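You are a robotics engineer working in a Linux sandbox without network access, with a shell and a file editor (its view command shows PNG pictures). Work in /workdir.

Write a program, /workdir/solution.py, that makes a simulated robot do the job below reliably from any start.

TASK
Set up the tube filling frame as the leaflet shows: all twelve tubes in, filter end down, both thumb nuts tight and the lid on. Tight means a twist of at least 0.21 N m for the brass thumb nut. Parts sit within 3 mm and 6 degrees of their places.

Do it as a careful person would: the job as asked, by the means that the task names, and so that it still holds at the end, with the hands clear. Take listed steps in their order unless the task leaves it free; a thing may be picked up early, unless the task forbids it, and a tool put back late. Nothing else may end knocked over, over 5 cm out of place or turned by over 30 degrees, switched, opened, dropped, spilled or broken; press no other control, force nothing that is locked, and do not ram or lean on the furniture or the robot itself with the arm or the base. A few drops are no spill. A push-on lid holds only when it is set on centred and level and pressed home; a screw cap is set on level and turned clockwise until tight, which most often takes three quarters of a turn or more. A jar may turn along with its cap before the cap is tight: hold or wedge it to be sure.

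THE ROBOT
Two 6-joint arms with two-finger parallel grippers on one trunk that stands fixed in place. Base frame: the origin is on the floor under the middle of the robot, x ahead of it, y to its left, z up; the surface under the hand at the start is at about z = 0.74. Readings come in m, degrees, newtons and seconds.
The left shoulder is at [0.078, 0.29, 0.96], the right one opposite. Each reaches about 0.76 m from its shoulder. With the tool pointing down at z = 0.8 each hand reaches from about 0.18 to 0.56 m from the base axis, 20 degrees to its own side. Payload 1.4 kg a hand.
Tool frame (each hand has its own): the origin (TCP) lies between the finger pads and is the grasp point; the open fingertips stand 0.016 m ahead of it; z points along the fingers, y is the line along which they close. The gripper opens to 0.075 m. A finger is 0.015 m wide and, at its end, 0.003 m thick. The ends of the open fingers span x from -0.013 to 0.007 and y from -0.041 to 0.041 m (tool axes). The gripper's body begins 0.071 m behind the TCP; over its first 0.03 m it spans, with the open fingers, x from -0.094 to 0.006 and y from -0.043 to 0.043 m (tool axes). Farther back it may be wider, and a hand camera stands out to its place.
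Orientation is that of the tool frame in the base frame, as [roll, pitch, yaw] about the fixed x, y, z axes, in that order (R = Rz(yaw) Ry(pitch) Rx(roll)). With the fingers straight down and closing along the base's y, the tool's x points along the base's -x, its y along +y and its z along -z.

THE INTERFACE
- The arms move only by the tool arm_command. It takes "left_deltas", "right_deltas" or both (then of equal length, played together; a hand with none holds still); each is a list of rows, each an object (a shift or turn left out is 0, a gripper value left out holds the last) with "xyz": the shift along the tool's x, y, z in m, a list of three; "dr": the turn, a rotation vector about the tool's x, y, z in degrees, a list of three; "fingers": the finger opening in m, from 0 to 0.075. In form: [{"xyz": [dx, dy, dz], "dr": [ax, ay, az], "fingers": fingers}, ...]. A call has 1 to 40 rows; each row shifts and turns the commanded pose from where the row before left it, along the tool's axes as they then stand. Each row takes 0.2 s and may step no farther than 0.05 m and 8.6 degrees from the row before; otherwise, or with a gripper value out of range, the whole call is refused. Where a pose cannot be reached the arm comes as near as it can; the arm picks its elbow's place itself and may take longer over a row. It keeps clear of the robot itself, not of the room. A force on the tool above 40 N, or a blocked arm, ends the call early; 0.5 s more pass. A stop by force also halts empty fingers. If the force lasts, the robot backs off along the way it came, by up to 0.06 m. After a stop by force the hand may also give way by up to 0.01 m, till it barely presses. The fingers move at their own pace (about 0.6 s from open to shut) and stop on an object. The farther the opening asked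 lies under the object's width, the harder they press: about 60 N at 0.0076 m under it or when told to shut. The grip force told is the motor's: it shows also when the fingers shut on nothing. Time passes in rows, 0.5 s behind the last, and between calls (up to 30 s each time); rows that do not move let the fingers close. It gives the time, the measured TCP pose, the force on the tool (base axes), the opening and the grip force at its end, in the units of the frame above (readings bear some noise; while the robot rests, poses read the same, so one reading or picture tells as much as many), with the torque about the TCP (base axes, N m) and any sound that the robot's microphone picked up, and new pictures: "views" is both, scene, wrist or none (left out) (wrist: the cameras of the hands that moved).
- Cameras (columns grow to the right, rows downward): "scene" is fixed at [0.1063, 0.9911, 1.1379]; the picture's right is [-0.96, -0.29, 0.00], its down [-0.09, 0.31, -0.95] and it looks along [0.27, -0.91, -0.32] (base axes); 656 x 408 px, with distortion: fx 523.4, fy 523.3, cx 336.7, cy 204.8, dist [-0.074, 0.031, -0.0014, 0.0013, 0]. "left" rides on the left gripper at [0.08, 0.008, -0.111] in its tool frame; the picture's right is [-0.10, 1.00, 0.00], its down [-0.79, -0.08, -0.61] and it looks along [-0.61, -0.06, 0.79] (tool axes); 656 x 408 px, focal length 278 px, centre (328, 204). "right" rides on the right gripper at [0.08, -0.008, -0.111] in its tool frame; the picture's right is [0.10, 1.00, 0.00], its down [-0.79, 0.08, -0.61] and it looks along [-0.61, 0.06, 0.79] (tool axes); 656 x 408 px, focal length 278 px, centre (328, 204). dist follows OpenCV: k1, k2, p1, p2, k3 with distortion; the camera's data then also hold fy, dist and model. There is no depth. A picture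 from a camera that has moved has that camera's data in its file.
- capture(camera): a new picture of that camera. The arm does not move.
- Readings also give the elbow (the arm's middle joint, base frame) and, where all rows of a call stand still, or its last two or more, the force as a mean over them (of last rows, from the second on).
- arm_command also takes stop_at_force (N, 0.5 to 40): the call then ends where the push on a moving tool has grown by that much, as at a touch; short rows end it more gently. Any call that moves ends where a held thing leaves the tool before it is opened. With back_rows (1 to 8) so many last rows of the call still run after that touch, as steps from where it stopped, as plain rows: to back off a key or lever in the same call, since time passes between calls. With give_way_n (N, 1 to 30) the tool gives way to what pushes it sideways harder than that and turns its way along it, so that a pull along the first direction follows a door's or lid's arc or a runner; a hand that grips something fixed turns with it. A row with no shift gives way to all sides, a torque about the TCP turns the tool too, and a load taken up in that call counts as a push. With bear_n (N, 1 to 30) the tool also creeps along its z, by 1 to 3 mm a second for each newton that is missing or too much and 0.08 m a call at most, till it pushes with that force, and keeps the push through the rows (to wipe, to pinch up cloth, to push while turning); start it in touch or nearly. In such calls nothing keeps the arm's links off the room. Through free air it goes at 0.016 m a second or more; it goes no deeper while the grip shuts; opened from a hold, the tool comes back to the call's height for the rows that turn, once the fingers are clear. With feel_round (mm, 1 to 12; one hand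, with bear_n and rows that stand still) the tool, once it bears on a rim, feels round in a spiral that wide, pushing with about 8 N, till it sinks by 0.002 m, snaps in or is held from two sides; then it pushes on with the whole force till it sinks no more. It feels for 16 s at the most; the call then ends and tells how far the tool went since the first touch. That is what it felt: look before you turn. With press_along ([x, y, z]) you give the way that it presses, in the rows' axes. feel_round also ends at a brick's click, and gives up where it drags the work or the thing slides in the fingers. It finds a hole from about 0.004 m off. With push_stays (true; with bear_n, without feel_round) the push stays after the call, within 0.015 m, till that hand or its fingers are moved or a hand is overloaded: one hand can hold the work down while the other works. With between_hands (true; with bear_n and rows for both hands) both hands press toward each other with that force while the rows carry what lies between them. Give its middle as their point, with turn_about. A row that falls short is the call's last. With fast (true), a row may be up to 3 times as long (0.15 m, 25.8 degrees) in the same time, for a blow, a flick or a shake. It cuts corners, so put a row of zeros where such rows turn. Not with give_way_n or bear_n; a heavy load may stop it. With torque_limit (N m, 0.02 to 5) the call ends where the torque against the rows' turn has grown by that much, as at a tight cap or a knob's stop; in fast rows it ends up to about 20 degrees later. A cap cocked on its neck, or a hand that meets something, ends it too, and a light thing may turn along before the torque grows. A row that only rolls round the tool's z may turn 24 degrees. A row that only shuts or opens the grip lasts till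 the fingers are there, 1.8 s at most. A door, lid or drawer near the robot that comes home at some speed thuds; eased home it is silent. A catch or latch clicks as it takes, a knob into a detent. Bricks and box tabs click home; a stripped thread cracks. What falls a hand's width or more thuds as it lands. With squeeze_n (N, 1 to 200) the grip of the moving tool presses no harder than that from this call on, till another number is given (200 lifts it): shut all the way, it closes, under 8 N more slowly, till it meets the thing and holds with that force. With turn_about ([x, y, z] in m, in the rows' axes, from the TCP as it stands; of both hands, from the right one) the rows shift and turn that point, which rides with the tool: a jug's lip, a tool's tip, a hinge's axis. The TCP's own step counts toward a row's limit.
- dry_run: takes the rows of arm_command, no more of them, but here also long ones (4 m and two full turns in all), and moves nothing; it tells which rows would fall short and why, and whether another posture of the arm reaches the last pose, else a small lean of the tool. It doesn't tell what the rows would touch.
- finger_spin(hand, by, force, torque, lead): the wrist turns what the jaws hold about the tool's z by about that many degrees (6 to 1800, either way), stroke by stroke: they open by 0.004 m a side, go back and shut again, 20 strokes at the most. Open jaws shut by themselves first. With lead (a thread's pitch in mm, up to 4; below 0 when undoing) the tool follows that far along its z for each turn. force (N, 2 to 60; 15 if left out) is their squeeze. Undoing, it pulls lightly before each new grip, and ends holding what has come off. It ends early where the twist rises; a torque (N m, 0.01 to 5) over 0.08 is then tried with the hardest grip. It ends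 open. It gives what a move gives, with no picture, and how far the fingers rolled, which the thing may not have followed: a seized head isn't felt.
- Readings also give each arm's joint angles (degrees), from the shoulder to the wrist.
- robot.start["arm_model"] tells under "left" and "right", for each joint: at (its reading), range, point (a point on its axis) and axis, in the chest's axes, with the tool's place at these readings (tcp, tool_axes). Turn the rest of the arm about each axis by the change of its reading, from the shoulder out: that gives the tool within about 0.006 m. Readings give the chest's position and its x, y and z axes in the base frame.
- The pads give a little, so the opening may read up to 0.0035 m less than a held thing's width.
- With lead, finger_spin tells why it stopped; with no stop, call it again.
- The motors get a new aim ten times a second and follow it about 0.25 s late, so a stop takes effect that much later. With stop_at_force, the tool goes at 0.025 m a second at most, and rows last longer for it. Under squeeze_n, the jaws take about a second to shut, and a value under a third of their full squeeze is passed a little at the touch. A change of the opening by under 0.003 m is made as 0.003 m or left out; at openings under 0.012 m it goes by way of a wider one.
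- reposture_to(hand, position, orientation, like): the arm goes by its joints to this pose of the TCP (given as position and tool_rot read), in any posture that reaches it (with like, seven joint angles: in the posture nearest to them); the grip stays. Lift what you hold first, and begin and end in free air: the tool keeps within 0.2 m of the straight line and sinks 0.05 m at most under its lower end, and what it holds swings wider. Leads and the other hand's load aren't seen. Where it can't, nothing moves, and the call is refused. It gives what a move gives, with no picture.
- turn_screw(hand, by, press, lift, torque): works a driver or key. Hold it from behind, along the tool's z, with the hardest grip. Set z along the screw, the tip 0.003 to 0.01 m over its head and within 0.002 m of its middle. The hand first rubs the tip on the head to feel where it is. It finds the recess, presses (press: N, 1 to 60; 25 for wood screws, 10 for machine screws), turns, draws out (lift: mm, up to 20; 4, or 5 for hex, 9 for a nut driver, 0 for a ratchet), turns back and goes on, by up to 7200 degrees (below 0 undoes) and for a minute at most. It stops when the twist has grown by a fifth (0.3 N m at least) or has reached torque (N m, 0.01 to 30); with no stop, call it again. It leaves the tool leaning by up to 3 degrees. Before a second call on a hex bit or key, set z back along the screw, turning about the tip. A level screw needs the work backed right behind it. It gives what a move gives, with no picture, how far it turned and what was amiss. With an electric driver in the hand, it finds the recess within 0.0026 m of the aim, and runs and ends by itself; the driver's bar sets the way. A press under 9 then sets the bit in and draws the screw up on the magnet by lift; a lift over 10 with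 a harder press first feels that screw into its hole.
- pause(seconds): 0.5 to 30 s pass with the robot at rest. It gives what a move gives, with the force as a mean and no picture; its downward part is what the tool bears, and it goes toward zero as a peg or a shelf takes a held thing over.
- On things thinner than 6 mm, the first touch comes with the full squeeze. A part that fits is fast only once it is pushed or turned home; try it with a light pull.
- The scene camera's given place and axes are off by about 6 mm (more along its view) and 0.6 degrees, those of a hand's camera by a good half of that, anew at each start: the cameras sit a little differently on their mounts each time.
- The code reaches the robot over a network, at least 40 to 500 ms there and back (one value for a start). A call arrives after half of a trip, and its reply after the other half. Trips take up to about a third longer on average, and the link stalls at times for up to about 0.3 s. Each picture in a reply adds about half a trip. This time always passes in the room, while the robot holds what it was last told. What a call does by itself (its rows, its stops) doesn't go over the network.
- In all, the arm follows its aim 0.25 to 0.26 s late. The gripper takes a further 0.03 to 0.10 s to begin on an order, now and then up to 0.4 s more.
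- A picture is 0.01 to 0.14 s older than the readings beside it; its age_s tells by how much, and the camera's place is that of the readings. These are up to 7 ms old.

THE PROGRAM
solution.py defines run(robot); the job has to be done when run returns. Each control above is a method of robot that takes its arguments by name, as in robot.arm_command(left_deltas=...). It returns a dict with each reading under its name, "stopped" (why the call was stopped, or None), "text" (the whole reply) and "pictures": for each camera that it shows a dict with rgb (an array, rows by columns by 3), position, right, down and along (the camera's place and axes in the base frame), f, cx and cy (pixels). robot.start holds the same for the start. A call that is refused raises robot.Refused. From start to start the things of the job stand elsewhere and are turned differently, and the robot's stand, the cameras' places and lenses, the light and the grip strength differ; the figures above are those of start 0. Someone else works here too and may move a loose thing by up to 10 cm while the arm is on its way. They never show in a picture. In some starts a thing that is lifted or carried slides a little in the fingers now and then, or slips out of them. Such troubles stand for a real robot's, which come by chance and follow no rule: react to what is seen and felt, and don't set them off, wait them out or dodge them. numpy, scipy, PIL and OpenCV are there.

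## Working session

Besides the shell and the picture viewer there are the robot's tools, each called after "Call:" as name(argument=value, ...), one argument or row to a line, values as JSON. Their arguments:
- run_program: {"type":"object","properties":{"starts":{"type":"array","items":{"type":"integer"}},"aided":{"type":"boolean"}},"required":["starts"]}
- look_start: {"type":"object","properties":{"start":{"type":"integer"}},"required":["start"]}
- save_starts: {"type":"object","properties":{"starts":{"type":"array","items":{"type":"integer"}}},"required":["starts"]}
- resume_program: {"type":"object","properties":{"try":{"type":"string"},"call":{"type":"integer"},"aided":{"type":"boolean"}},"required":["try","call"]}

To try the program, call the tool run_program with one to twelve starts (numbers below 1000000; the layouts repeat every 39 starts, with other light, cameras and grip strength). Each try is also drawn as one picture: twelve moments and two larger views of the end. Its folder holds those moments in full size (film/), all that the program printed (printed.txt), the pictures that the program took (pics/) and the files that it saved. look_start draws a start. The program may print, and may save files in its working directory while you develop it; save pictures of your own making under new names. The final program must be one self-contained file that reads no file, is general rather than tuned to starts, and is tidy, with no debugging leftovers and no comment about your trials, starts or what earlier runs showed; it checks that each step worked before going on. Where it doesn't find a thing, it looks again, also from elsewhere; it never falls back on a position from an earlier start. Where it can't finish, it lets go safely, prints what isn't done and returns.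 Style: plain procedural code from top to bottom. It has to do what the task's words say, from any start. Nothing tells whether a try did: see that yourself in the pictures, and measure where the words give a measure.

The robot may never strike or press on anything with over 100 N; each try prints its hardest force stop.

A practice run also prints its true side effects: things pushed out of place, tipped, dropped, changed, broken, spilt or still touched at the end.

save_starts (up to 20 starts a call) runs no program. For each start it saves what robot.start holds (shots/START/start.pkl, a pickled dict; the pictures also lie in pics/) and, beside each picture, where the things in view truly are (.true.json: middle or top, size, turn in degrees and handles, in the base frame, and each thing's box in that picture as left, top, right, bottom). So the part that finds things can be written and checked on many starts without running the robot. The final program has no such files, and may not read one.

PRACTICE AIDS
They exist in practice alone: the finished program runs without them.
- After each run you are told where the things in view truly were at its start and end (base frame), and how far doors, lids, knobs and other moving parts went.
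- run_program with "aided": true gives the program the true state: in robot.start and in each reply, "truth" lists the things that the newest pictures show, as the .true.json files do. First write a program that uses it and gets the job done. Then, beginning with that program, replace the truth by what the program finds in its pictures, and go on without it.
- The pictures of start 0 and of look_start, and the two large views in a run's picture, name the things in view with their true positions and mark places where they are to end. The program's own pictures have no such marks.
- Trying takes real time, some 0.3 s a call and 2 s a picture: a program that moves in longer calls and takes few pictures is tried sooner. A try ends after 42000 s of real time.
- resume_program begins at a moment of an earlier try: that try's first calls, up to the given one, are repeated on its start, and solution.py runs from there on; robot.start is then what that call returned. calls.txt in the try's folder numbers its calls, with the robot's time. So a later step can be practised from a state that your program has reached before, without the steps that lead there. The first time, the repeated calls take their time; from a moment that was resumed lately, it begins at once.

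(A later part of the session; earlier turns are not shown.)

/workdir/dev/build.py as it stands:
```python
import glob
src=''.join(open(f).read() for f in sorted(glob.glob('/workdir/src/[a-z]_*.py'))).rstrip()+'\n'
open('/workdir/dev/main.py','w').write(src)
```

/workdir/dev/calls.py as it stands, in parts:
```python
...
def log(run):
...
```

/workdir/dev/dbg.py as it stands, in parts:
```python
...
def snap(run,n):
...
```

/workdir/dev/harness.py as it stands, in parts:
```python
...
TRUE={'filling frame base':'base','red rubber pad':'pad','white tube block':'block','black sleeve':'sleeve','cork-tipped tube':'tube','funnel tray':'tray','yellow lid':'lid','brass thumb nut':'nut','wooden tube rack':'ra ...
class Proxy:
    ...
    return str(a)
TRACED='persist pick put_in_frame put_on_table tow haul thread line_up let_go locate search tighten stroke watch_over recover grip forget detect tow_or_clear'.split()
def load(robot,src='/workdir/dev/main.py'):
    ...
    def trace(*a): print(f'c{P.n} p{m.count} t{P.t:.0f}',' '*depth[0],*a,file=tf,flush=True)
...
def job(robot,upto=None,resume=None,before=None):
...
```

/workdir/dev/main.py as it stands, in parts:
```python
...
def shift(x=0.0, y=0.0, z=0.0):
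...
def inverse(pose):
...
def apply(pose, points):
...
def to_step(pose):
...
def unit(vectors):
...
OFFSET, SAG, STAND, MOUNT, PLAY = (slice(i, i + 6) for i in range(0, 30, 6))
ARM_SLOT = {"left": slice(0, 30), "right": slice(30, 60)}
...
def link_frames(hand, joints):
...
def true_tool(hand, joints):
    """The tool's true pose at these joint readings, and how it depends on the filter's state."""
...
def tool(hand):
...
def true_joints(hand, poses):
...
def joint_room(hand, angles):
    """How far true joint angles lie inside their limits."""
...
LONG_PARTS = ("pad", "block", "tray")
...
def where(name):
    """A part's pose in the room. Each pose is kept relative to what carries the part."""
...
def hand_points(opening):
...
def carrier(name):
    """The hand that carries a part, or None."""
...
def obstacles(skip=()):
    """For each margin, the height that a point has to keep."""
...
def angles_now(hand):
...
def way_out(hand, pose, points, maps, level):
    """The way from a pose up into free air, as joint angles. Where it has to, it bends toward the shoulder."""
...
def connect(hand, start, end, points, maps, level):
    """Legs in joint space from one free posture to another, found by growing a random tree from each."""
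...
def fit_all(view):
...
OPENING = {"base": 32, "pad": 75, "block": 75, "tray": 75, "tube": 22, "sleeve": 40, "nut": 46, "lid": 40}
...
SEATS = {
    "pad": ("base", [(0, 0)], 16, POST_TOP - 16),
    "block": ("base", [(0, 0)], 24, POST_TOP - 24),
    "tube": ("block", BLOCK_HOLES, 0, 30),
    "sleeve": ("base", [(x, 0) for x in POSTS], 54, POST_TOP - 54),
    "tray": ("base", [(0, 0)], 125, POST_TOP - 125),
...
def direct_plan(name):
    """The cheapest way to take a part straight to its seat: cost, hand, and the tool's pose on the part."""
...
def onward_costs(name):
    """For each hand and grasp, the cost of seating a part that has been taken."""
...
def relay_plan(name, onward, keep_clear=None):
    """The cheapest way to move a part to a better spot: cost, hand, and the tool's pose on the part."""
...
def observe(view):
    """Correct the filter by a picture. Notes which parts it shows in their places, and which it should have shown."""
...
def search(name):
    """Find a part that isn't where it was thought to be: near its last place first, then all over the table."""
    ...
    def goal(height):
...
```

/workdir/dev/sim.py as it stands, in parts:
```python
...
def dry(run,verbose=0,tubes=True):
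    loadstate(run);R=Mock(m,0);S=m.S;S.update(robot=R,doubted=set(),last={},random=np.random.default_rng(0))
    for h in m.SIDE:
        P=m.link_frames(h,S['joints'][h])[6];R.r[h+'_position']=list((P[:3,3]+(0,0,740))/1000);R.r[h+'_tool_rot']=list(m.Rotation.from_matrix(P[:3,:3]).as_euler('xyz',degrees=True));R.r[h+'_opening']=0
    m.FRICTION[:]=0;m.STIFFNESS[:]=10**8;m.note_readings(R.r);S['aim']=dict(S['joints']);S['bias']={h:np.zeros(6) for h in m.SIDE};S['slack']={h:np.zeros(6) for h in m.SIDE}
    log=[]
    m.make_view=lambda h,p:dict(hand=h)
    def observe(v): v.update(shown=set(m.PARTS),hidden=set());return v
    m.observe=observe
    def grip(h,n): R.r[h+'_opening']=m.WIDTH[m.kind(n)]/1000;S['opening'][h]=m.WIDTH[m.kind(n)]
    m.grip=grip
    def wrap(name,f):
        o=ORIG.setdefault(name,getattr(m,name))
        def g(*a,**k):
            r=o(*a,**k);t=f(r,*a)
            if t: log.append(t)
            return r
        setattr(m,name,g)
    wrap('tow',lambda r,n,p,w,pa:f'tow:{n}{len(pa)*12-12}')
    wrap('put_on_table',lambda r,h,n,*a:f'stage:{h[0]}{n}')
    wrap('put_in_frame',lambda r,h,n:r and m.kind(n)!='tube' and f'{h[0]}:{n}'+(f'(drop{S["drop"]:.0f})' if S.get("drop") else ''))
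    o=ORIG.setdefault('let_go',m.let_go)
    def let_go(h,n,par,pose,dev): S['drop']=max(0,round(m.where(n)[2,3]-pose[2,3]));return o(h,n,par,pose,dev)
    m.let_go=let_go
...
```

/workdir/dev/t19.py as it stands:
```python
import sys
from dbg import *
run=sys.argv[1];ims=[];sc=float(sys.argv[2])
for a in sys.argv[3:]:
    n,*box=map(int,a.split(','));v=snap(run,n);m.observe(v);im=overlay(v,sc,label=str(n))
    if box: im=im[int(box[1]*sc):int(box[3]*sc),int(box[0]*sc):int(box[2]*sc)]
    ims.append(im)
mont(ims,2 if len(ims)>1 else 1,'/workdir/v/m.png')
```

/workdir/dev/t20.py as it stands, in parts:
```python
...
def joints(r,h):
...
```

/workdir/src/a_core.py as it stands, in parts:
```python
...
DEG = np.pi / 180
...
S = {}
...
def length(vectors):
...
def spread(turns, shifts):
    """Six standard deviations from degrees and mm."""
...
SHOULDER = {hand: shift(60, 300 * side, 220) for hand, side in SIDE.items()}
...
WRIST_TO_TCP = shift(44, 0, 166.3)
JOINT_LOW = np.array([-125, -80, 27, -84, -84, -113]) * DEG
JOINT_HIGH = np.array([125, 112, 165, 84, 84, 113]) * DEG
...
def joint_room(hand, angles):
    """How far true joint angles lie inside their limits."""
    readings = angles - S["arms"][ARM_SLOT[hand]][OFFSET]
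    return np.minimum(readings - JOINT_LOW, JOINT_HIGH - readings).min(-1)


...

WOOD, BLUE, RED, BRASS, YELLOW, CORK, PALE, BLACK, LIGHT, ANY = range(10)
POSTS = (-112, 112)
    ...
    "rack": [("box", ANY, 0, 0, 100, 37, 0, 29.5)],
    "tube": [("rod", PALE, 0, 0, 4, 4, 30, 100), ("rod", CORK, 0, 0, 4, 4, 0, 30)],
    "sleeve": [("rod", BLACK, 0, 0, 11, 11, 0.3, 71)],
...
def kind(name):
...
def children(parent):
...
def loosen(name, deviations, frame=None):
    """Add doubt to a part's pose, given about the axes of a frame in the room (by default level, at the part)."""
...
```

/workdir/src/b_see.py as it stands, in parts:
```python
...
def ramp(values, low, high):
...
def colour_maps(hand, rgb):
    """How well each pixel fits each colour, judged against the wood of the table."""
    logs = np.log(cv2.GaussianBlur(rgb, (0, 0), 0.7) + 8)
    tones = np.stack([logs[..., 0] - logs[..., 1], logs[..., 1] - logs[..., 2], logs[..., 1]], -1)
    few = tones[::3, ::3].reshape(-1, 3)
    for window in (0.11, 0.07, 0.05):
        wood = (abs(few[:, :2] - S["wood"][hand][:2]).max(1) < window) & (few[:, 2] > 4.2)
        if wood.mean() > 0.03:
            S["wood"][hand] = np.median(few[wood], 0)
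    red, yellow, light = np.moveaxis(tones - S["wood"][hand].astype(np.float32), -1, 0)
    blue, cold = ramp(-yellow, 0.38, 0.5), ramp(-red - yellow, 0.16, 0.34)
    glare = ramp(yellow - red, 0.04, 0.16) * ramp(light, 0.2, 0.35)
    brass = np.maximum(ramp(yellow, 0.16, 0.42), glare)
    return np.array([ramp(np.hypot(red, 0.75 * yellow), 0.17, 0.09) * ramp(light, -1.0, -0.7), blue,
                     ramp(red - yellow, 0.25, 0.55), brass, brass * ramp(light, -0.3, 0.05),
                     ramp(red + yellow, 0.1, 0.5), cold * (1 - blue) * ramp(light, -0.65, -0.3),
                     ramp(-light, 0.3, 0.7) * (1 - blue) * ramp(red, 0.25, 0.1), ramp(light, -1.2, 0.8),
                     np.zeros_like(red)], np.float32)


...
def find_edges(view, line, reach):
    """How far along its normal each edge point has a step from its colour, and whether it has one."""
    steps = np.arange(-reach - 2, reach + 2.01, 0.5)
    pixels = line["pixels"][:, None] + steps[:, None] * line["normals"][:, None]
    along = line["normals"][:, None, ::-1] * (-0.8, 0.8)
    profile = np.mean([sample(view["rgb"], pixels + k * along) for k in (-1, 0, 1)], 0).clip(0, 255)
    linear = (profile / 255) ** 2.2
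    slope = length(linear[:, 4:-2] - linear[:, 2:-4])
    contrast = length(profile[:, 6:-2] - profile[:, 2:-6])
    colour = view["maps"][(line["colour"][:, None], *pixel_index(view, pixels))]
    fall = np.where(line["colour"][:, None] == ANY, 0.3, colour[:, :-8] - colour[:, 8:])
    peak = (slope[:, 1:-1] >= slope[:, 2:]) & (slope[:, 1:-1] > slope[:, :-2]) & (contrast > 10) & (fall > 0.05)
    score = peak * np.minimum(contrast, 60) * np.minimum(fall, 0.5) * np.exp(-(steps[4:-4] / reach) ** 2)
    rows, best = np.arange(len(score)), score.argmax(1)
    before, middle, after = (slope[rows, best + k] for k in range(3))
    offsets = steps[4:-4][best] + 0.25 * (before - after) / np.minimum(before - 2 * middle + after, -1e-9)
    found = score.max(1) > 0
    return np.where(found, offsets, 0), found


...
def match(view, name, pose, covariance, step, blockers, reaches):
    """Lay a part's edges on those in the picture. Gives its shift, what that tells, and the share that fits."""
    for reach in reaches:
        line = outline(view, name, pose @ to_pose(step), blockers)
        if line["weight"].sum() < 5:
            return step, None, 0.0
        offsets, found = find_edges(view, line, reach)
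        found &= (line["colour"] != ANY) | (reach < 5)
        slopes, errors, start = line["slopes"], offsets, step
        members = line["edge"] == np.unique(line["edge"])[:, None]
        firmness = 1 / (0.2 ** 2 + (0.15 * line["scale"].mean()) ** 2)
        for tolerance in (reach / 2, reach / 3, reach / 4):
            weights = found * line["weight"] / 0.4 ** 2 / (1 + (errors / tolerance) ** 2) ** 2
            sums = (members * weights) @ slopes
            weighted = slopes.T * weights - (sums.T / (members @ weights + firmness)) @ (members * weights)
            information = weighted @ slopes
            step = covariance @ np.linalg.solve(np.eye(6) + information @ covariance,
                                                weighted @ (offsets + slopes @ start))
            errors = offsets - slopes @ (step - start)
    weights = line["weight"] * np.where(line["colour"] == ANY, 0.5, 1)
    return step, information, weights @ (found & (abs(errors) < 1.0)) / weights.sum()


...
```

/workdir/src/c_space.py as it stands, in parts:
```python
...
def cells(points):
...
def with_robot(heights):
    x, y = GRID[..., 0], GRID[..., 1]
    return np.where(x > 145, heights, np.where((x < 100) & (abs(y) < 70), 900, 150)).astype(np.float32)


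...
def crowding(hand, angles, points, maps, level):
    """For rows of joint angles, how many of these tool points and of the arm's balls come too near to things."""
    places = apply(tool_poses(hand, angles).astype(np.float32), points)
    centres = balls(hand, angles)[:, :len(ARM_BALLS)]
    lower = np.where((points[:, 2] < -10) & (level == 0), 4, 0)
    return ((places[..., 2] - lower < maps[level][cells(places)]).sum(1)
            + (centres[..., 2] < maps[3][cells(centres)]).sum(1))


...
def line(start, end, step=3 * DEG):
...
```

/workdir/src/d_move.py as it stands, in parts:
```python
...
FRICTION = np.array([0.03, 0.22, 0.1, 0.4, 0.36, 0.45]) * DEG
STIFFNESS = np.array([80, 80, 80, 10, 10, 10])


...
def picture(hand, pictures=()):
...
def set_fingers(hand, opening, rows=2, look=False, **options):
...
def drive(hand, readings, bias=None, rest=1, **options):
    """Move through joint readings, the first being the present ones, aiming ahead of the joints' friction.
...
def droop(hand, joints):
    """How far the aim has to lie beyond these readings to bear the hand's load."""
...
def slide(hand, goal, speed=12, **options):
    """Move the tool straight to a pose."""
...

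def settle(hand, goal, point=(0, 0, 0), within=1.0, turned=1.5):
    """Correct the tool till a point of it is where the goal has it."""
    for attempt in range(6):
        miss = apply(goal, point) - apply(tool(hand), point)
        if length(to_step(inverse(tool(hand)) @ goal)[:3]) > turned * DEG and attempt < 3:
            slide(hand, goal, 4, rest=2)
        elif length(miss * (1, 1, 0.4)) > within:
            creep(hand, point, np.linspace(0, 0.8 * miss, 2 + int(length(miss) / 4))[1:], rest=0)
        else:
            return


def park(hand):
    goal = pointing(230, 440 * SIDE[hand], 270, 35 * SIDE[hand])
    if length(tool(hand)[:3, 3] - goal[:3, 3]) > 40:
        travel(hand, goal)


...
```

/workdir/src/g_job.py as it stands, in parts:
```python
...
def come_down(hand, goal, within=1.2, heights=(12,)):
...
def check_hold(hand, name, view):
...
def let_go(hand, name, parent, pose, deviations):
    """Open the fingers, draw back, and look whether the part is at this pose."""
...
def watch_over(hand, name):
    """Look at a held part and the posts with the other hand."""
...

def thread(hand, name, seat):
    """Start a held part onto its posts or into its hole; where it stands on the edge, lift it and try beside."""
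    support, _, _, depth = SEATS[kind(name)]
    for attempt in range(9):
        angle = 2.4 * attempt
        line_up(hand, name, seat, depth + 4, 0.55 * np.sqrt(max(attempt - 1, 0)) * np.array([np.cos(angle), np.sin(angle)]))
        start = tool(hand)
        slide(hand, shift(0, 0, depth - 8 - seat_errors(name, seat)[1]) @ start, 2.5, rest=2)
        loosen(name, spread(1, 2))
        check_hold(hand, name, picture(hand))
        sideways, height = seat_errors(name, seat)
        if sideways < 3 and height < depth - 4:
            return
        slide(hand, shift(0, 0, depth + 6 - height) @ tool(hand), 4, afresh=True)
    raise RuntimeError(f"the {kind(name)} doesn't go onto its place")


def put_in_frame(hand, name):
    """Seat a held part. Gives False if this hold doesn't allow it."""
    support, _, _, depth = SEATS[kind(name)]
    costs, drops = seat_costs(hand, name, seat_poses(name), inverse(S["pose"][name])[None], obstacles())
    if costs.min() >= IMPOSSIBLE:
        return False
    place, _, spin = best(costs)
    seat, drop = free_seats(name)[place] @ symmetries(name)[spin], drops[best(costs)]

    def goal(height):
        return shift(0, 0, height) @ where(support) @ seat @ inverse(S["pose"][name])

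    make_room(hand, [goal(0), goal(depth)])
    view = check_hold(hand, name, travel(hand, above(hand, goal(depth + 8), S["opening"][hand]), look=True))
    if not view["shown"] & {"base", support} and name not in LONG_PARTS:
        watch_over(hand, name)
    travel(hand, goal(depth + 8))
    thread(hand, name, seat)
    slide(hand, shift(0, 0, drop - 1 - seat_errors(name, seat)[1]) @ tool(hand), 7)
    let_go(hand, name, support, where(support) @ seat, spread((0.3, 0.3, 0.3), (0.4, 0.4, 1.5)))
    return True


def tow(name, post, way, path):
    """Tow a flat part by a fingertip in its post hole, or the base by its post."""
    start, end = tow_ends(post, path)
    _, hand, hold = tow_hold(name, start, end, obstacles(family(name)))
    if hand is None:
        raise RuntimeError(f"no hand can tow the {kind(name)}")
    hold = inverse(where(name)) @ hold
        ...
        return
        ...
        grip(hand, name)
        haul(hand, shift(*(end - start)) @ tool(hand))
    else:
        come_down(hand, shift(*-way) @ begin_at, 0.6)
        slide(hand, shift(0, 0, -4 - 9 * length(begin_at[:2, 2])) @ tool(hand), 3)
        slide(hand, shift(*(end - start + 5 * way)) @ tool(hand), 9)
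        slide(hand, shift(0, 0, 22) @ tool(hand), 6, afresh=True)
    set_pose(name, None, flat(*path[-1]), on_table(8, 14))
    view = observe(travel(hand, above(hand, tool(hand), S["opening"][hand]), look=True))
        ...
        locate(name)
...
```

View /workdir/runs/027_start80/snap/042.png

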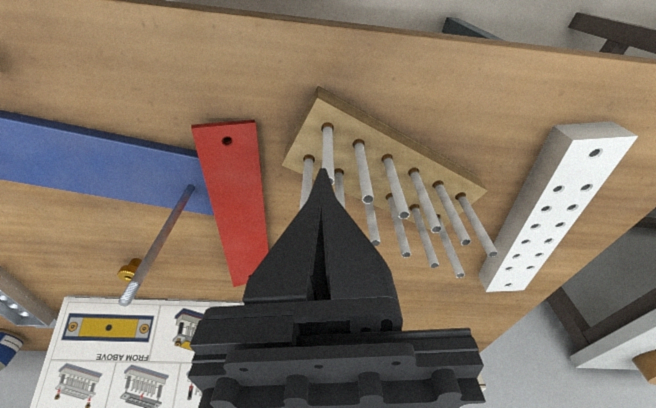

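```bash
cd /workdir/dev; cat > t28.py <<'E'
from dbg import *
for run,n in (('027_start1',40),('027_start80',25),('027_start80',26)):
    v=snap(run,n);cost,hand,grasp=m.direct_plan('pad')
    if cost>20: cost,hand,grasp=m.relay_plan('pad',m.onward_costs('pad'))
    m.observe(v);goal=m.shift(0,0,14)@m.where('pad')@grasp
    print(run,cost,hand,goal[:3,3],m.tool(hand)[:3,3],m.joint_room(hand,m.true_joints(hand,goal))/m.DEG,m.true_joints(hand,goal)/m.DEG,m.angles_now(hand)/m.DEG)
    maps=m.obstacles();pts=m.hand_points(75)
    for level in (2,1):
        legs=[m.way_out(hand,p,pts,maps,level) for p in (m.tool(hand),goal)]
        print(level,[None if l is None else (len(l),(m.joint_room(hand,l[-1])/m.DEG).round(1)) for l in legs])
        if all(l is not None for l in legs): print(len(m.connect(hand,legs[0][-1],legs[1][-1],pts,maps,level)))
E
python3 t28.py
```

```text
027_start1 4.560407566033333 left [586.38 369.36  32.85] [565.41 366.6  108.57] -2.646549693363236 [ 8.26 78.72 24.42 77.18 17.85 87.91] [ 8.34 66.22 32.11 82.33 18.05 87.89]
2 [(1, np.float64(3.3)), None]
1 [(1, np.float64(3.3)), None]
027_start80 4.48488770269571 left [579.95 424.88  32.25] [558.65 420.71 105.15] -1.791233325441304 [ 14.97  78.61  24.77  75.21  -8.65 -74.47] [ 15.05  65.76  33.74  79.47  -8.92 -74.43]
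2 [(1, np.float64(7.2)), None]
1 [(1, np.float64(7.2)), None]
027_start80 5.270175111628938 left [581.2  508.14  31.81] [561.66 498.71 100.39] -0.4209051980458211 [ 14.83  79.43  26.12  73.29  -7.69 105.43] [ 14.47  67.34  34.53  78.04  -7.41 105.04]
2 [(2, np.float64(1.6)), None]
1 [(1, np.float64(1.6)), None]
```

```bash
cd /workdir/dev; cat > t29.py <<'E'
import glob,os,pickle
from dbg import *
from calls import log
from t20 import joints
print({h:[j['range'] for j in v['joints']] if isinstance(v,dict) and 'joints' in v else v for h,v in list(pickle.load(open('/workdir/shots/0/start.pkl','rb'))['arm_model'].items())[:1]})
for run in sorted(os.listdir('/workdir/runs')):
    if run<'023' : continue
    for e in log(run):
        t=e['reply'].get('text','')
        if 'would meet' in t:
            h=[h for h in m.SIDE if h+'_deltas' in e['args']][0];q=joints(e['reply'],h);F=m.link_frames(h,q)
            print(run,e['n'],h,q/m.DEG,'tcp',F[6][:3,3].round(),'wrist',F[3][:3,3].round(),'cam',m.apply(F[6],(88,0,-120)).round(),'back',m.apply(F[6],(-94,0,-90)).round(),[l for l in t.split('\n') if 'would meet' in l][0][-130:])
E
python3 t29.py | cut -c1-900
```

```text
{'left': {'at': [28.62, 11.6, 0.0, 88.04, 80.01, 89.57, 27.98], 'range': [[-148.0, 173.0], [-88.0, 118.0], [0.0, 0.0], [2.0, 175.0], [-88.0, 88.0], [2.0, 178.0], [-118.0, 118.0]], 'point': [[0.06, 0.3, -0.0409], [0.0775, 0.2904, 0.0], [0.0775, 0.2904, 0.0], [0.1241, 0.265, 0.2586], [0.345, 0.1445, 0.2768], [0.3801, 0.1253, 0.203], [0.3455, 0.1439, 0.1675]], 'axis': [[0.0, 0.0, -1.0], [0.479, 0.8778, 0.0], [0.0, 0.0, 0.0], [0.479, 0.8778, 0.0], [0.479, 0.8778, 0.0], [0.8778, -0.479, 0.0062], [-0.0018, 0.0095, 1.0]], 'slides': [False, False, False, False, False, False, False], 'tcp': [0.3017, 0.1432, 0.0364], 'tool_axes':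 [[-0.9999, 0.0111, -0.0019], [0.0112, 0.9999, -0.0095], [0.0018, -0.0095, -1.0]]}}
027_start80 118 right [ -4.1 -19.  148.   30.4   4.3  14.3] tcp [ 266. -317.  122.] wrist [ 222. -312.  362.] cam [ 147. -277.  202.] back [ 318. -337.  239.] of reach, approached as far as the arm can: row 11 (row 11: the arm would meet the robot's body; short by 0.005 m and 2.0 degrees)
027_start80 134 left [ -6.9  -3.6 155.6  -0.6  -5.3  -0.6] tcp [308. 285.  64.] wrist [230. 279. 295.] cam [173. 289. 127.] back [346. 273. 188.] t of reach, approached as far as the arm can: row 8 (row 8: the arm would meet the robot's body; short by 0.011 m and 0.0 degrees)
```

```bash
cd /workdir/dev; python3 t19.py 024_start23 2 46,130,0,530,260 47,130,0,530,260 82,130,0,530,260 83,130,0,530,260 84,130,0,530,260 48,130,0,530,260
```

```text
(no output)
```

View /workdir/v/m.png

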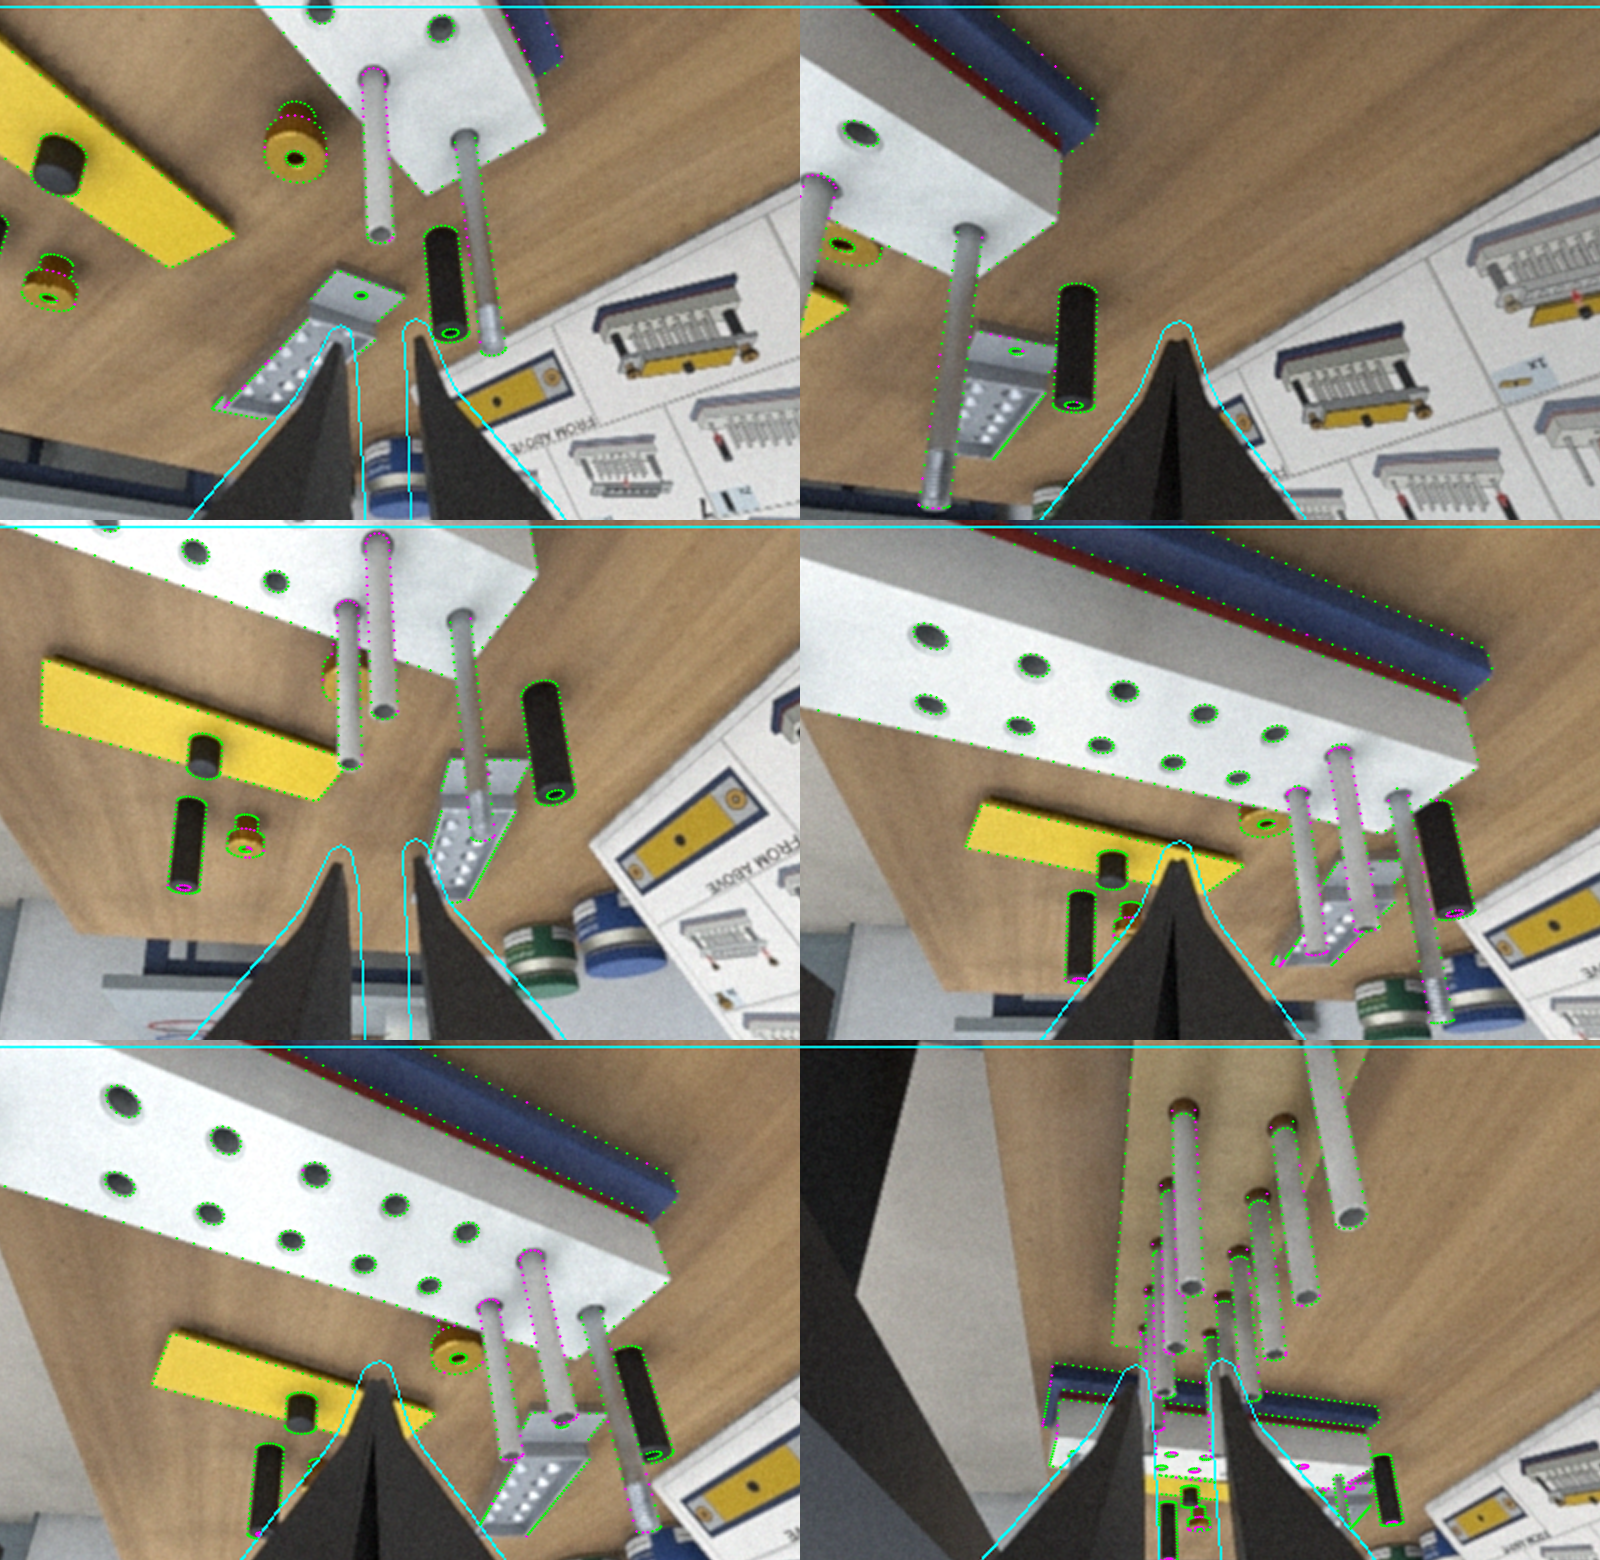

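```bash
cd /workdir; python3 - <<'E'
def sub(f,a,b,c=1):
    p='/workdir/src/'+f;s=open(p).read();assert s.count(a)>=1,(f,a);open(p,'w').write(s.replace(a,b))
# paper colour
sub('a_core.py','WOOD, BLUE, RED, BRASS, YELLOW, CORK, PALE, BLACK, LIGHT, ANY = range(10)','WOOD, BLUE, RED, BRASS, YELLOW, CORK, PALE, PAPER, BLACK, LIGHT, ANY = range(11)')
sub('a_core.py','"tube": [("rod", PALE, 0, 0, 4, 4, 30, 100), ("rod", CORK, 0, 0, 4, 4, 0, 30)]','"tube": [("rod", PAPER, 0, 0, 3.92, 3.92, 30, 100), ("rod", CORK, 0, 0, 3.92, 3.92, 0, 30)]')
sub('b_see.py','''cold * (1 - blue) * ramp(light, -0.65, -0.3),
''','''cold * (1 - blue) * ramp(light, -0.65, -0.3),
                     cold * (1 - blue) * ramp(light, -0.9, -0.5),
''')
sub('b_see.py','''    peak = (slope''','''    fall = np.maximum(fall, 0.15 * colour[:, :-8] * (line["colour"][:, None] == PAPER))
    peak = (slope''')
sub('b_see.py','''    weights = line["weight"] * np.where(line["colour"] == ANY, 0.5, 1)
    return step, information, weights @ (found & (abs(errors) < 1.0)) / weights.sum()
''','''    return step, information, fitting_share(line, found & (abs(errors) < 1.0))


def fitting_share(line, fitting):
    """The share of a part's edges that fit; low also where those fail that hold it against one way of sliding."""
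    weights = line["weight"] * np.where(line["colour"] == ANY, 0.5, 1)
    slopes = line["slopes"][:, 2:5] * (1 / 80, 1, 1) / line["scale"][:, None]
    kept, whole = (2 * np.eye(3) + (slopes.T * each) @ slopes for each in (weights * fitting, weights))
    return min(weights @ fitting / weights.sum(), 1.6 * np.linalg.eigvals(np.linalg.solve(whole, kept)).real.min())
''')
sub('a_core.py','''JOINT_LOW = np.array([-125, -80, 27, -84, -84, -113]) * DEG''','''JOINT_LOW = np.array([-125, -80, -90, -84, -84, -113]) * DEG
# near the straight arm a degree of the elbow gives little reach, so there it counts for less room
ELBOW_ROOM = np.array([(-60, 14, 22, 31.5, 52, 165), (-120, -5.5, -4, 0, 16, 129)]) * DEG''')
sub('a_core.py','''    return np.minimum(readings - JOINT_LOW, JOINT_HIGH - readings).min(-1)''','''    room = np.minimum(readings - JOINT_LOW, JOINT_HIGH - readings).min(-1)
    return np.minimum(room, np.interp(angles[..., 2], *ELBOW_ROOM))''')
sub('c_space.py','np.where(x > 145, heights,','np.where(x > 170, heights,')
sub('c_space.py','''    return ((places[..., 2] - lower < maps[level][cells(places)]).sum(1)
''','''    at_shoulder = (length(places[..., :2] - SHOULDER[hand][:2, 3]) < 95) & (places[..., 2] < 290)
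    return ((at_shoulder | (places[..., 2] - lower < maps[level][cells(places)])).sum(1)
''')
E
cd dev; python3 -c "import build"; cat > t30.py <<'E'
"""t30 RUN a b: shares per part, wrong ones by truth flagged"""
import sys,collections
from dbg import *
from calls import log
from harness import TRUE
MID=dict(base=75.5,pad=4,block=15,tube=50,sleeve=35.5)
stat=collections.defaultdict(list)
for run,a,b in zip(sys.argv[1::3],sys.argv[2::3],sys.argv[3::3]):
  for n in range(int(a),int(b)+1):
    v=snap(run,n)
    for name in m.children('left')+m.children('right'): m.loosen(name,m.spread(.25,.25))
    sh=m.fit_all(v)
    for k,s in sh.items():
        if s is not None: stat[m.kind(k)+(' in '+str(m.S['parent'][k]) if m.kind(k)=='tube' else '')].append(s)
    print(run,n,{k:round(float(s),2) for k,s in sh.items() if s is not None and s<.6 and m.S['parent'][k]!='rack'})
for k,s in stat.items(): print(k,len(s),np.percentile(s,[5,15,50]))
E
python3 t30.py 027_start1 19 40 024_start23 40 50 024_start23 80 84 | tail -52
```

```text
027_start1 19 {'tray': 0.48}
027_start1 20 {'pad': 0.23, 'tray': 0.52}
027_start1 21 {'pad': 0.16, 'tray': 0.06}
027_start1 22 {'pad': 0.41, 'tray': 0.16}
027_start1 23 {'pad': 0.27, 'tray': 0.25}
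027_start1 24 {'pad': 0.4, 'tray': 0.08}
027_start1 25 {'pad': 0.18, 'tray': 0.25}
027_start1 26 {'pad': 0.2, 'tray': 0.04}
027_start1 27 {'pad': 0.17, 'tray': 0.12}
027_start1 28 {'pad': 0.03}
027_start1 29 {'tray': 0.57}
027_start1 30 {'pad': 0.38, 'tray': 0.5}
027_start1 31 {'pad': 0.14}
027_start1 32 {'pad': 0.4}
027_start1 33 {'pad': 0.33}
027_start1 34 {'pad': 0.36}
027_start1 35 {}
027_start1 36 {'tray': 0.56}
027_start1 37 {'tray': 0.57}
027_start1 38 {'tray': 0.2}
027_start1 39 {'tray': 0.32}
027_start1 40 {}
024_start23 40 {'pad': 0.5}
024_start23 41 {}
024_start23 42 {'pad': 0.44}
024_start23 43 {'pad': 0.25}
024_start23 44 {'pad': 0.38}
024_start23 45 {'pad': 0.56}
024_start23 46 {}
024_start23 47 {}
024_start23 48 {'rack': 0.26}
024_start23 49 {}
024_start23 50 {}
024_start23 80 {}
024_start23 81 {}
024_start23 82 {}
024_start23 83 {}
024_start23 84 {}
pad 34 [0.2 0.2 0.5]
tray 31 [0.1 0.2 0.7]
nut 47 [0.6 0.7 0.8]
base 23 [0.8 0.8 0.9]
lid 21 [1. 1. 1.]
block 21 [1. 1. 1.]
rack 4 [0.3 0.5 0.8]
tube in rack 32 [0.5 0.7 0.9]
tube in left 10 [0.8 0.9 0.9]
sleeve 31 [0.8 0.9 1. ]
tube in block 12 [0.8 0.8 0.8]
```

```bash
cd /workdir; cat > dev/ed.py <<'E'
import re
def sub(f,a,b):
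    p='/workdir/src/'+f;s=open(p).read();assert s.count(a)==1,(f,s.count(a),a);open(p,'w').write(s.replace(a,b))
def fn(f,name,new):
    """replace a whole top-level function"""
    p='/workdir/src/'+f;s=open(p).read();k=re.search(r'^def '+name+r'\(.*?(?=^\S|\Z)',s[:],re.S|re.M) if 0 else None
    i=s.index('\ndef '+name+'(')+1;j=re.compile(r'\n\n\n(?=\S)|\n*\Z').search(s,i)
    open(p,'w').write(s[:i]+new.strip('\n')+s[j.start():] if new.strip() else s[:i]+s[j.end():])
E
cd dev; python3 - <<'E'
from ed import *
fn('d_move.py','creep','''
def levers(hand, point):
    """How a point of the tool moves with each joint."""
    pose, jacobian = true_tool(hand, S["joints"][hand])
    twists = jacobian[:, ARM_SLOT[hand]][:, OFFSET]
    return np.cross(twists[:3].T, apply(pose, point)).T + twists[3:]


def bear(hand, force, point=(0, 0, 0)):
    """Stay in place and push with a force in N, by aiming as far beyond as the soft joints give."""
    joints = S["joints"][hand]
    bias = S["bias"][hand] + droop(hand, joints) + force @ levers(hand, point) / 1000 / STIFFNESS
    drive(hand, np.tile(joints, (6, 1)), bias)


def creep(hand, point, miss):
    """Shift a point of the tool a little, sparing the sticky wrist joints."""
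    change = np.pad(np.linalg.solve(levers(hand, point)[:, :3], miss), (0, 3))
    if not abs(change).max() < 15 * DEG:
        raise RuntimeError(f"the {hand} hand is far from its aim")
    drive(hand, S["joints"][hand] + np.linspace(0, change, 2 + int(length(miss) / 4)), rest=0)
''')
fn('d_move.py','settle','''
def settle(hand, goal, point=(0, 0, 0), within=1.0, turned=1.5):
    """Correct the tool till a point of it is where the goal has it. Gives whether it was there already.

    The elbow comes to rest somewhere else after every move, so its share of the miss is only partly made up for.
    """
    for attempt in range(5):
        miss, scatter = apply(goal, point) - apply(tool(hand), point), ELBOW_SCATTER * levers(hand, point)[:, 2]
        weighted = np.linalg.solve(within ** 2 * np.diag([1, 1, 4]) + np.outer(scatter, scatter), miss)
        if length(to_step(inverse(tool(hand)) @ goal)[:3]) > turned * DEG and attempt < 3:
            slide(hand, goal, 4, rest=2)
        elif miss @ weighted > 1:
            creep(hand, point, 0.9 * miss - 0.35 * scatter * (scatter @ weighted))
        else:
            return attempt == 0
    return False
''')
sub('d_move.py','STIFFNESS = np.array([80, 80, 80, 10, 10, 10])','STIFFNESS = np.array([80, 80, 80, 10, 10, 10])\nELBOW_SCATTER = 0.2 * DEG')
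fn('g_job.py','line_up','''
def line_up(hand, name, seat, height, nudge):
    """Bring a held part over its seat, by pictures."""
    for attempt in range(4):
        goal = shift(*nudge, height) @ where(SEATS[kind(name)][0]) @ seat @ inverse(S["pose"][name])
        if settle(hand, goal, S["pose"][name][:3, 3], 0.7, 0.5 if name in LONG_PARTS else 1.5) and attempt > 0:
            return
        if attempt < 3:
            check_hold(hand, name, picture(hand))
        if name in LONG_PARTS and attempt == 0:
            watch_over(hand, name)
''')
fn('g_job.py','thread','''
def thread(hand, name, seat):
    """Start a held part onto its posts or into its hole; where it stands on the edge, lift it and try beside."""
    depth = SEATS[kind(name)][3]
    push = min(depth + 1, 12 if name in LONG_PARTS else 10)
    for attempt in range(12):
        nudge = 0.6 * np.sqrt(max(attempt - 1, 0)) * np.array([np.cos(2.4 * attempt), np.sin(2.4 * attempt)])
        line_up(hand, name, seat, depth + 4, nudge)
        sink = seat_errors(name, seat)[1] - depth + push
        view = slide(hand, shift(0, 0, -sink) @ tool(hand), 2.5, rest=2, look=True)
        loosen(name, spread(1, 1))
        check_hold(hand, name, view)
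        sideways, height = seat_errors(name, seat)
        if sideways < 4 and height < depth - 0.55 * push:
            return
        slide(hand, shift(0, 0, depth + 6 - height) @ tool(hand), 4, afresh=True)
    raise RuntimeError(f"the {kind(name)} doesn't go onto its place")
''')
sub('g_job.py','''@ tool(hand), 7)
    let_go(hand, name, support, where(support) @ seat, spread((0.3, 0.3, 0.3), (0.4, 0.4, 1.5)))''','''@ tool(hand), 5, stop_at_force=28)
    let_go(hand, name, support, where(support) @ seat, spread(0.8 if kind(name) == "tube" else 0.3, (0.4, 0.4, 1.5)))''')
sub('g_job.py','''        haul(hand, shift(*(end - start)) @ tool(hand))
    else:
        come_down(hand, shift(*-way) @ begin_at, 0.6)
        slide(hand, shift(0, 0, -4 - 9 * length(begin_at[:2, 2])) @ tool(hand), 3)
        slide(hand, shift(*(end - start + 5 * way)) @ tool(hand), 9)
        slide(hand, shift(0, 0, 22) @ tool(hand), 6, afresh=True)
''','''        haul(hand, end - start, (0, 0, 11), 3)
        set_fingers(hand, OPENING["base"], 4)
    else:
        come_down(hand, shift(*-way, 2) @ begin_at, 0.8, (5,))
        slide(hand, shift(*begin_at[:2, 3] - way - tool(hand)[:2, 3], -9) @ tool(hand), 3)
        haul(hand, end - start + 3 * way, (*3 * way, -3), 0)
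        slide(hand, shift(0, 0, 22) @ tool(hand), 6, afresh=True)
''')
fn('g_job.py','haul','''
def haul(hand, stretch, force, rise):
    """Push with a force, and with it walk the hand over a level stretch."""
    start, distance = tool(hand), length(stretch)
    bear(hand, np.array(force))
    for _ in range(int(distance / 20) + 8):
        gone = (tool(hand) - start)[:2, 3] @ unit(stretch)
        if gone > distance - 5 or length(S["reply"][hand + "_contact_force"]) > 30:
            break
        goal = shift(*min(1, (gone + 25) / distance) * stretch, rise) @ start
        if not rise:
            goal[2, 3] = tool(hand)[2, 3]
        slide(hand, goal, 8, rest=0)
    if rise:
        slide(hand, shift(0, 0, start[2, 3] - tool(hand)[2, 3]) @ tool(hand), 8, rest=0)
    bear(hand, np.zeros(3))
''')
E
python3 - <<'E'
p='/workdir/dev/harness.py';s=open(p).read()
s=s.replace("    m.observe=observe\n","""    m.observe=observe
    se=m.seat_errors
    def seat_errors(name,seat):
        r=se(name,seat);h=m.carrier(name);k=m.kind(name);d=m.where(name)[:3,3]-(m.where(m.SEATS[k][0])@seat)[:3,3]-(0,0,m.SEATS[k][3])
        rad=m.unit((m.where(name)-m.SHOULDER[h])[:3,3]*(1,1,0));B=np.array([rad,np.cross((0,0,1),rad),(0,0,1)])
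        trace(' err',k,B@d,f'side {r[0]:.1f} top {r[1]-m.SEATS[k][3]:.1f}','F',(B@m.S['reply'][h+'_contact_force']));return r
    m.seat_errors=seat_errors
""").replace("haul thread line_up let_go","haul thread let_go")
open(p,'w').write(s)
E
python3 -c "import build"; cat > ../solution.py <<'E'
import sys;sys.path.insert(0,'/workdir/dev')
import harness
def run(robot):
    harness.job(robot)
E
cat sim.py | head -60; time python3 sim.py 023_start80 2>&1 | tail -8
```

```text
"""kinematic dry run of the whole job on a saved survey"""
import sys,build
from dbg import *
from mock import Mock
import types,traceback
def dry(run,verbose=0,tubes=True):
    loadstate(run);R=Mock(m,0);S=m.S;S.update(robot=R,doubted=set(),last={},random=np.random.default_rng(0))
    for h in m.SIDE:
        P=m.link_frames(h,S['joints'][h])[6];R.r[h+'_position']=list((P[:3,3]+(0,0,740))/1000);R.r[h+'_tool_rot']=list(m.Rotation.from_matrix(P[:3,:3]).as_euler('xyz',degrees=True));R.r[h+'_opening']=0
    m.FRICTION[:]=0;m.STIFFNESS[:]=10**8;m.note_readings(R.r);S['aim']=dict(S['joints']);S['bias']={h:np.zeros(6) for h in m.SIDE};S['slack']={h:np.zeros(6) for h in m.SIDE}
    log=[]
    m.make_view=lambda h,p:dict(hand=h)
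    def observe(v): v.update(shown=set(m.PARTS),hidden=set());return v
    m.observe=observe
    def grip(h,n): R.r[h+'_opening']=m.WIDTH[m.kind(n)]/1000;S['opening'][h]=m.WIDTH[m.kind(n)]
    m.grip=grip
    def wrap(name,f):
        o=ORIG.setdefault(name,getattr(m,name))
        def g(*a,**k):
            r=o(*a,**k);t=f(r,*a)
            if t: log.append(t)
            return r
        setattr(m,name,g)
    wrap('tow',lambda r,n,p,w,pa:f'tow:{n}{len(pa)*12-12}')
    wrap('put_on_table',lambda r,h,n,*a:f'stage:{h[0]}{n}')
    wrap('put_in_frame',lambda r,h,n:r and m.kind(n)!='tube' and f'{h[0]}:{n}'+(f'(drop{S["drop"]:.0f})' if S.get("drop") else ''))
    o=ORIG.setdefault('let_go',m.let_go)
    def let_go(h,n,par,pose,dev): S['drop']=max(0,round(m.where(n)[2,3]-pose[2,3]));return o(h,n,par,pose,dev)
    m.let_go=let_go
    t=time.time();ims=[topview(run)];ok=True
    try:
        m.persist(m.station_base);log.append(f'st{m.station_costs(m.where("base")[None])[0]:.1f}');b=m.where('base');ims=None
        for n in ['pad','block']+['tube']*12+m.SLEEVES+['tray']+m.NUTS+['lid']:
            m.persist(m.advance,m.next_tube() if n=='tube' else n)
            if n in m.NUTS and hasattr(m,'stroke_plan'):
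                h,poses=m.stroke_plan(n)[1:];log.append(f'{h[0]}{len(poses)}');S['pose'][n][2,3]=134
    except Exception as e:
        ok=False;log.append(f'FAIL {n if "n" in dir() else ""} {e}')
        if verbose or not isinstance(e,RuntimeError): traceback.print_exc()
    print(run,f'{time.time()-t:.0f}s {R.calls}c',' '.join(log),flush=True)
    fin=topview(run);pickle.dump({k:v for k,v in S.items() if k!='robot'},open('/tmp/simend.pkl','wb'));b=m.where('base');loadstate(run)
    return topview(run,[('base',b,(255,255,255))]) if ok else fin
ORIG={}
if __name__=='__main__':
    mont([dry(r,len(sys.argv)==2) for r in sys.argv[1:]],2,'/workdir/v/m.png')
023_start80 21s 314c stage:lnut 1 tow:base48 st1.6 tow:pad24 l:pad(drop29) l:block r:sleeve 1 l:sleeve 2 r:tray l:nut 1 l40 r:nut 2 l40 r:lid
real	0m21.815s
user	0m21.231s
sys	0m0.739s
```

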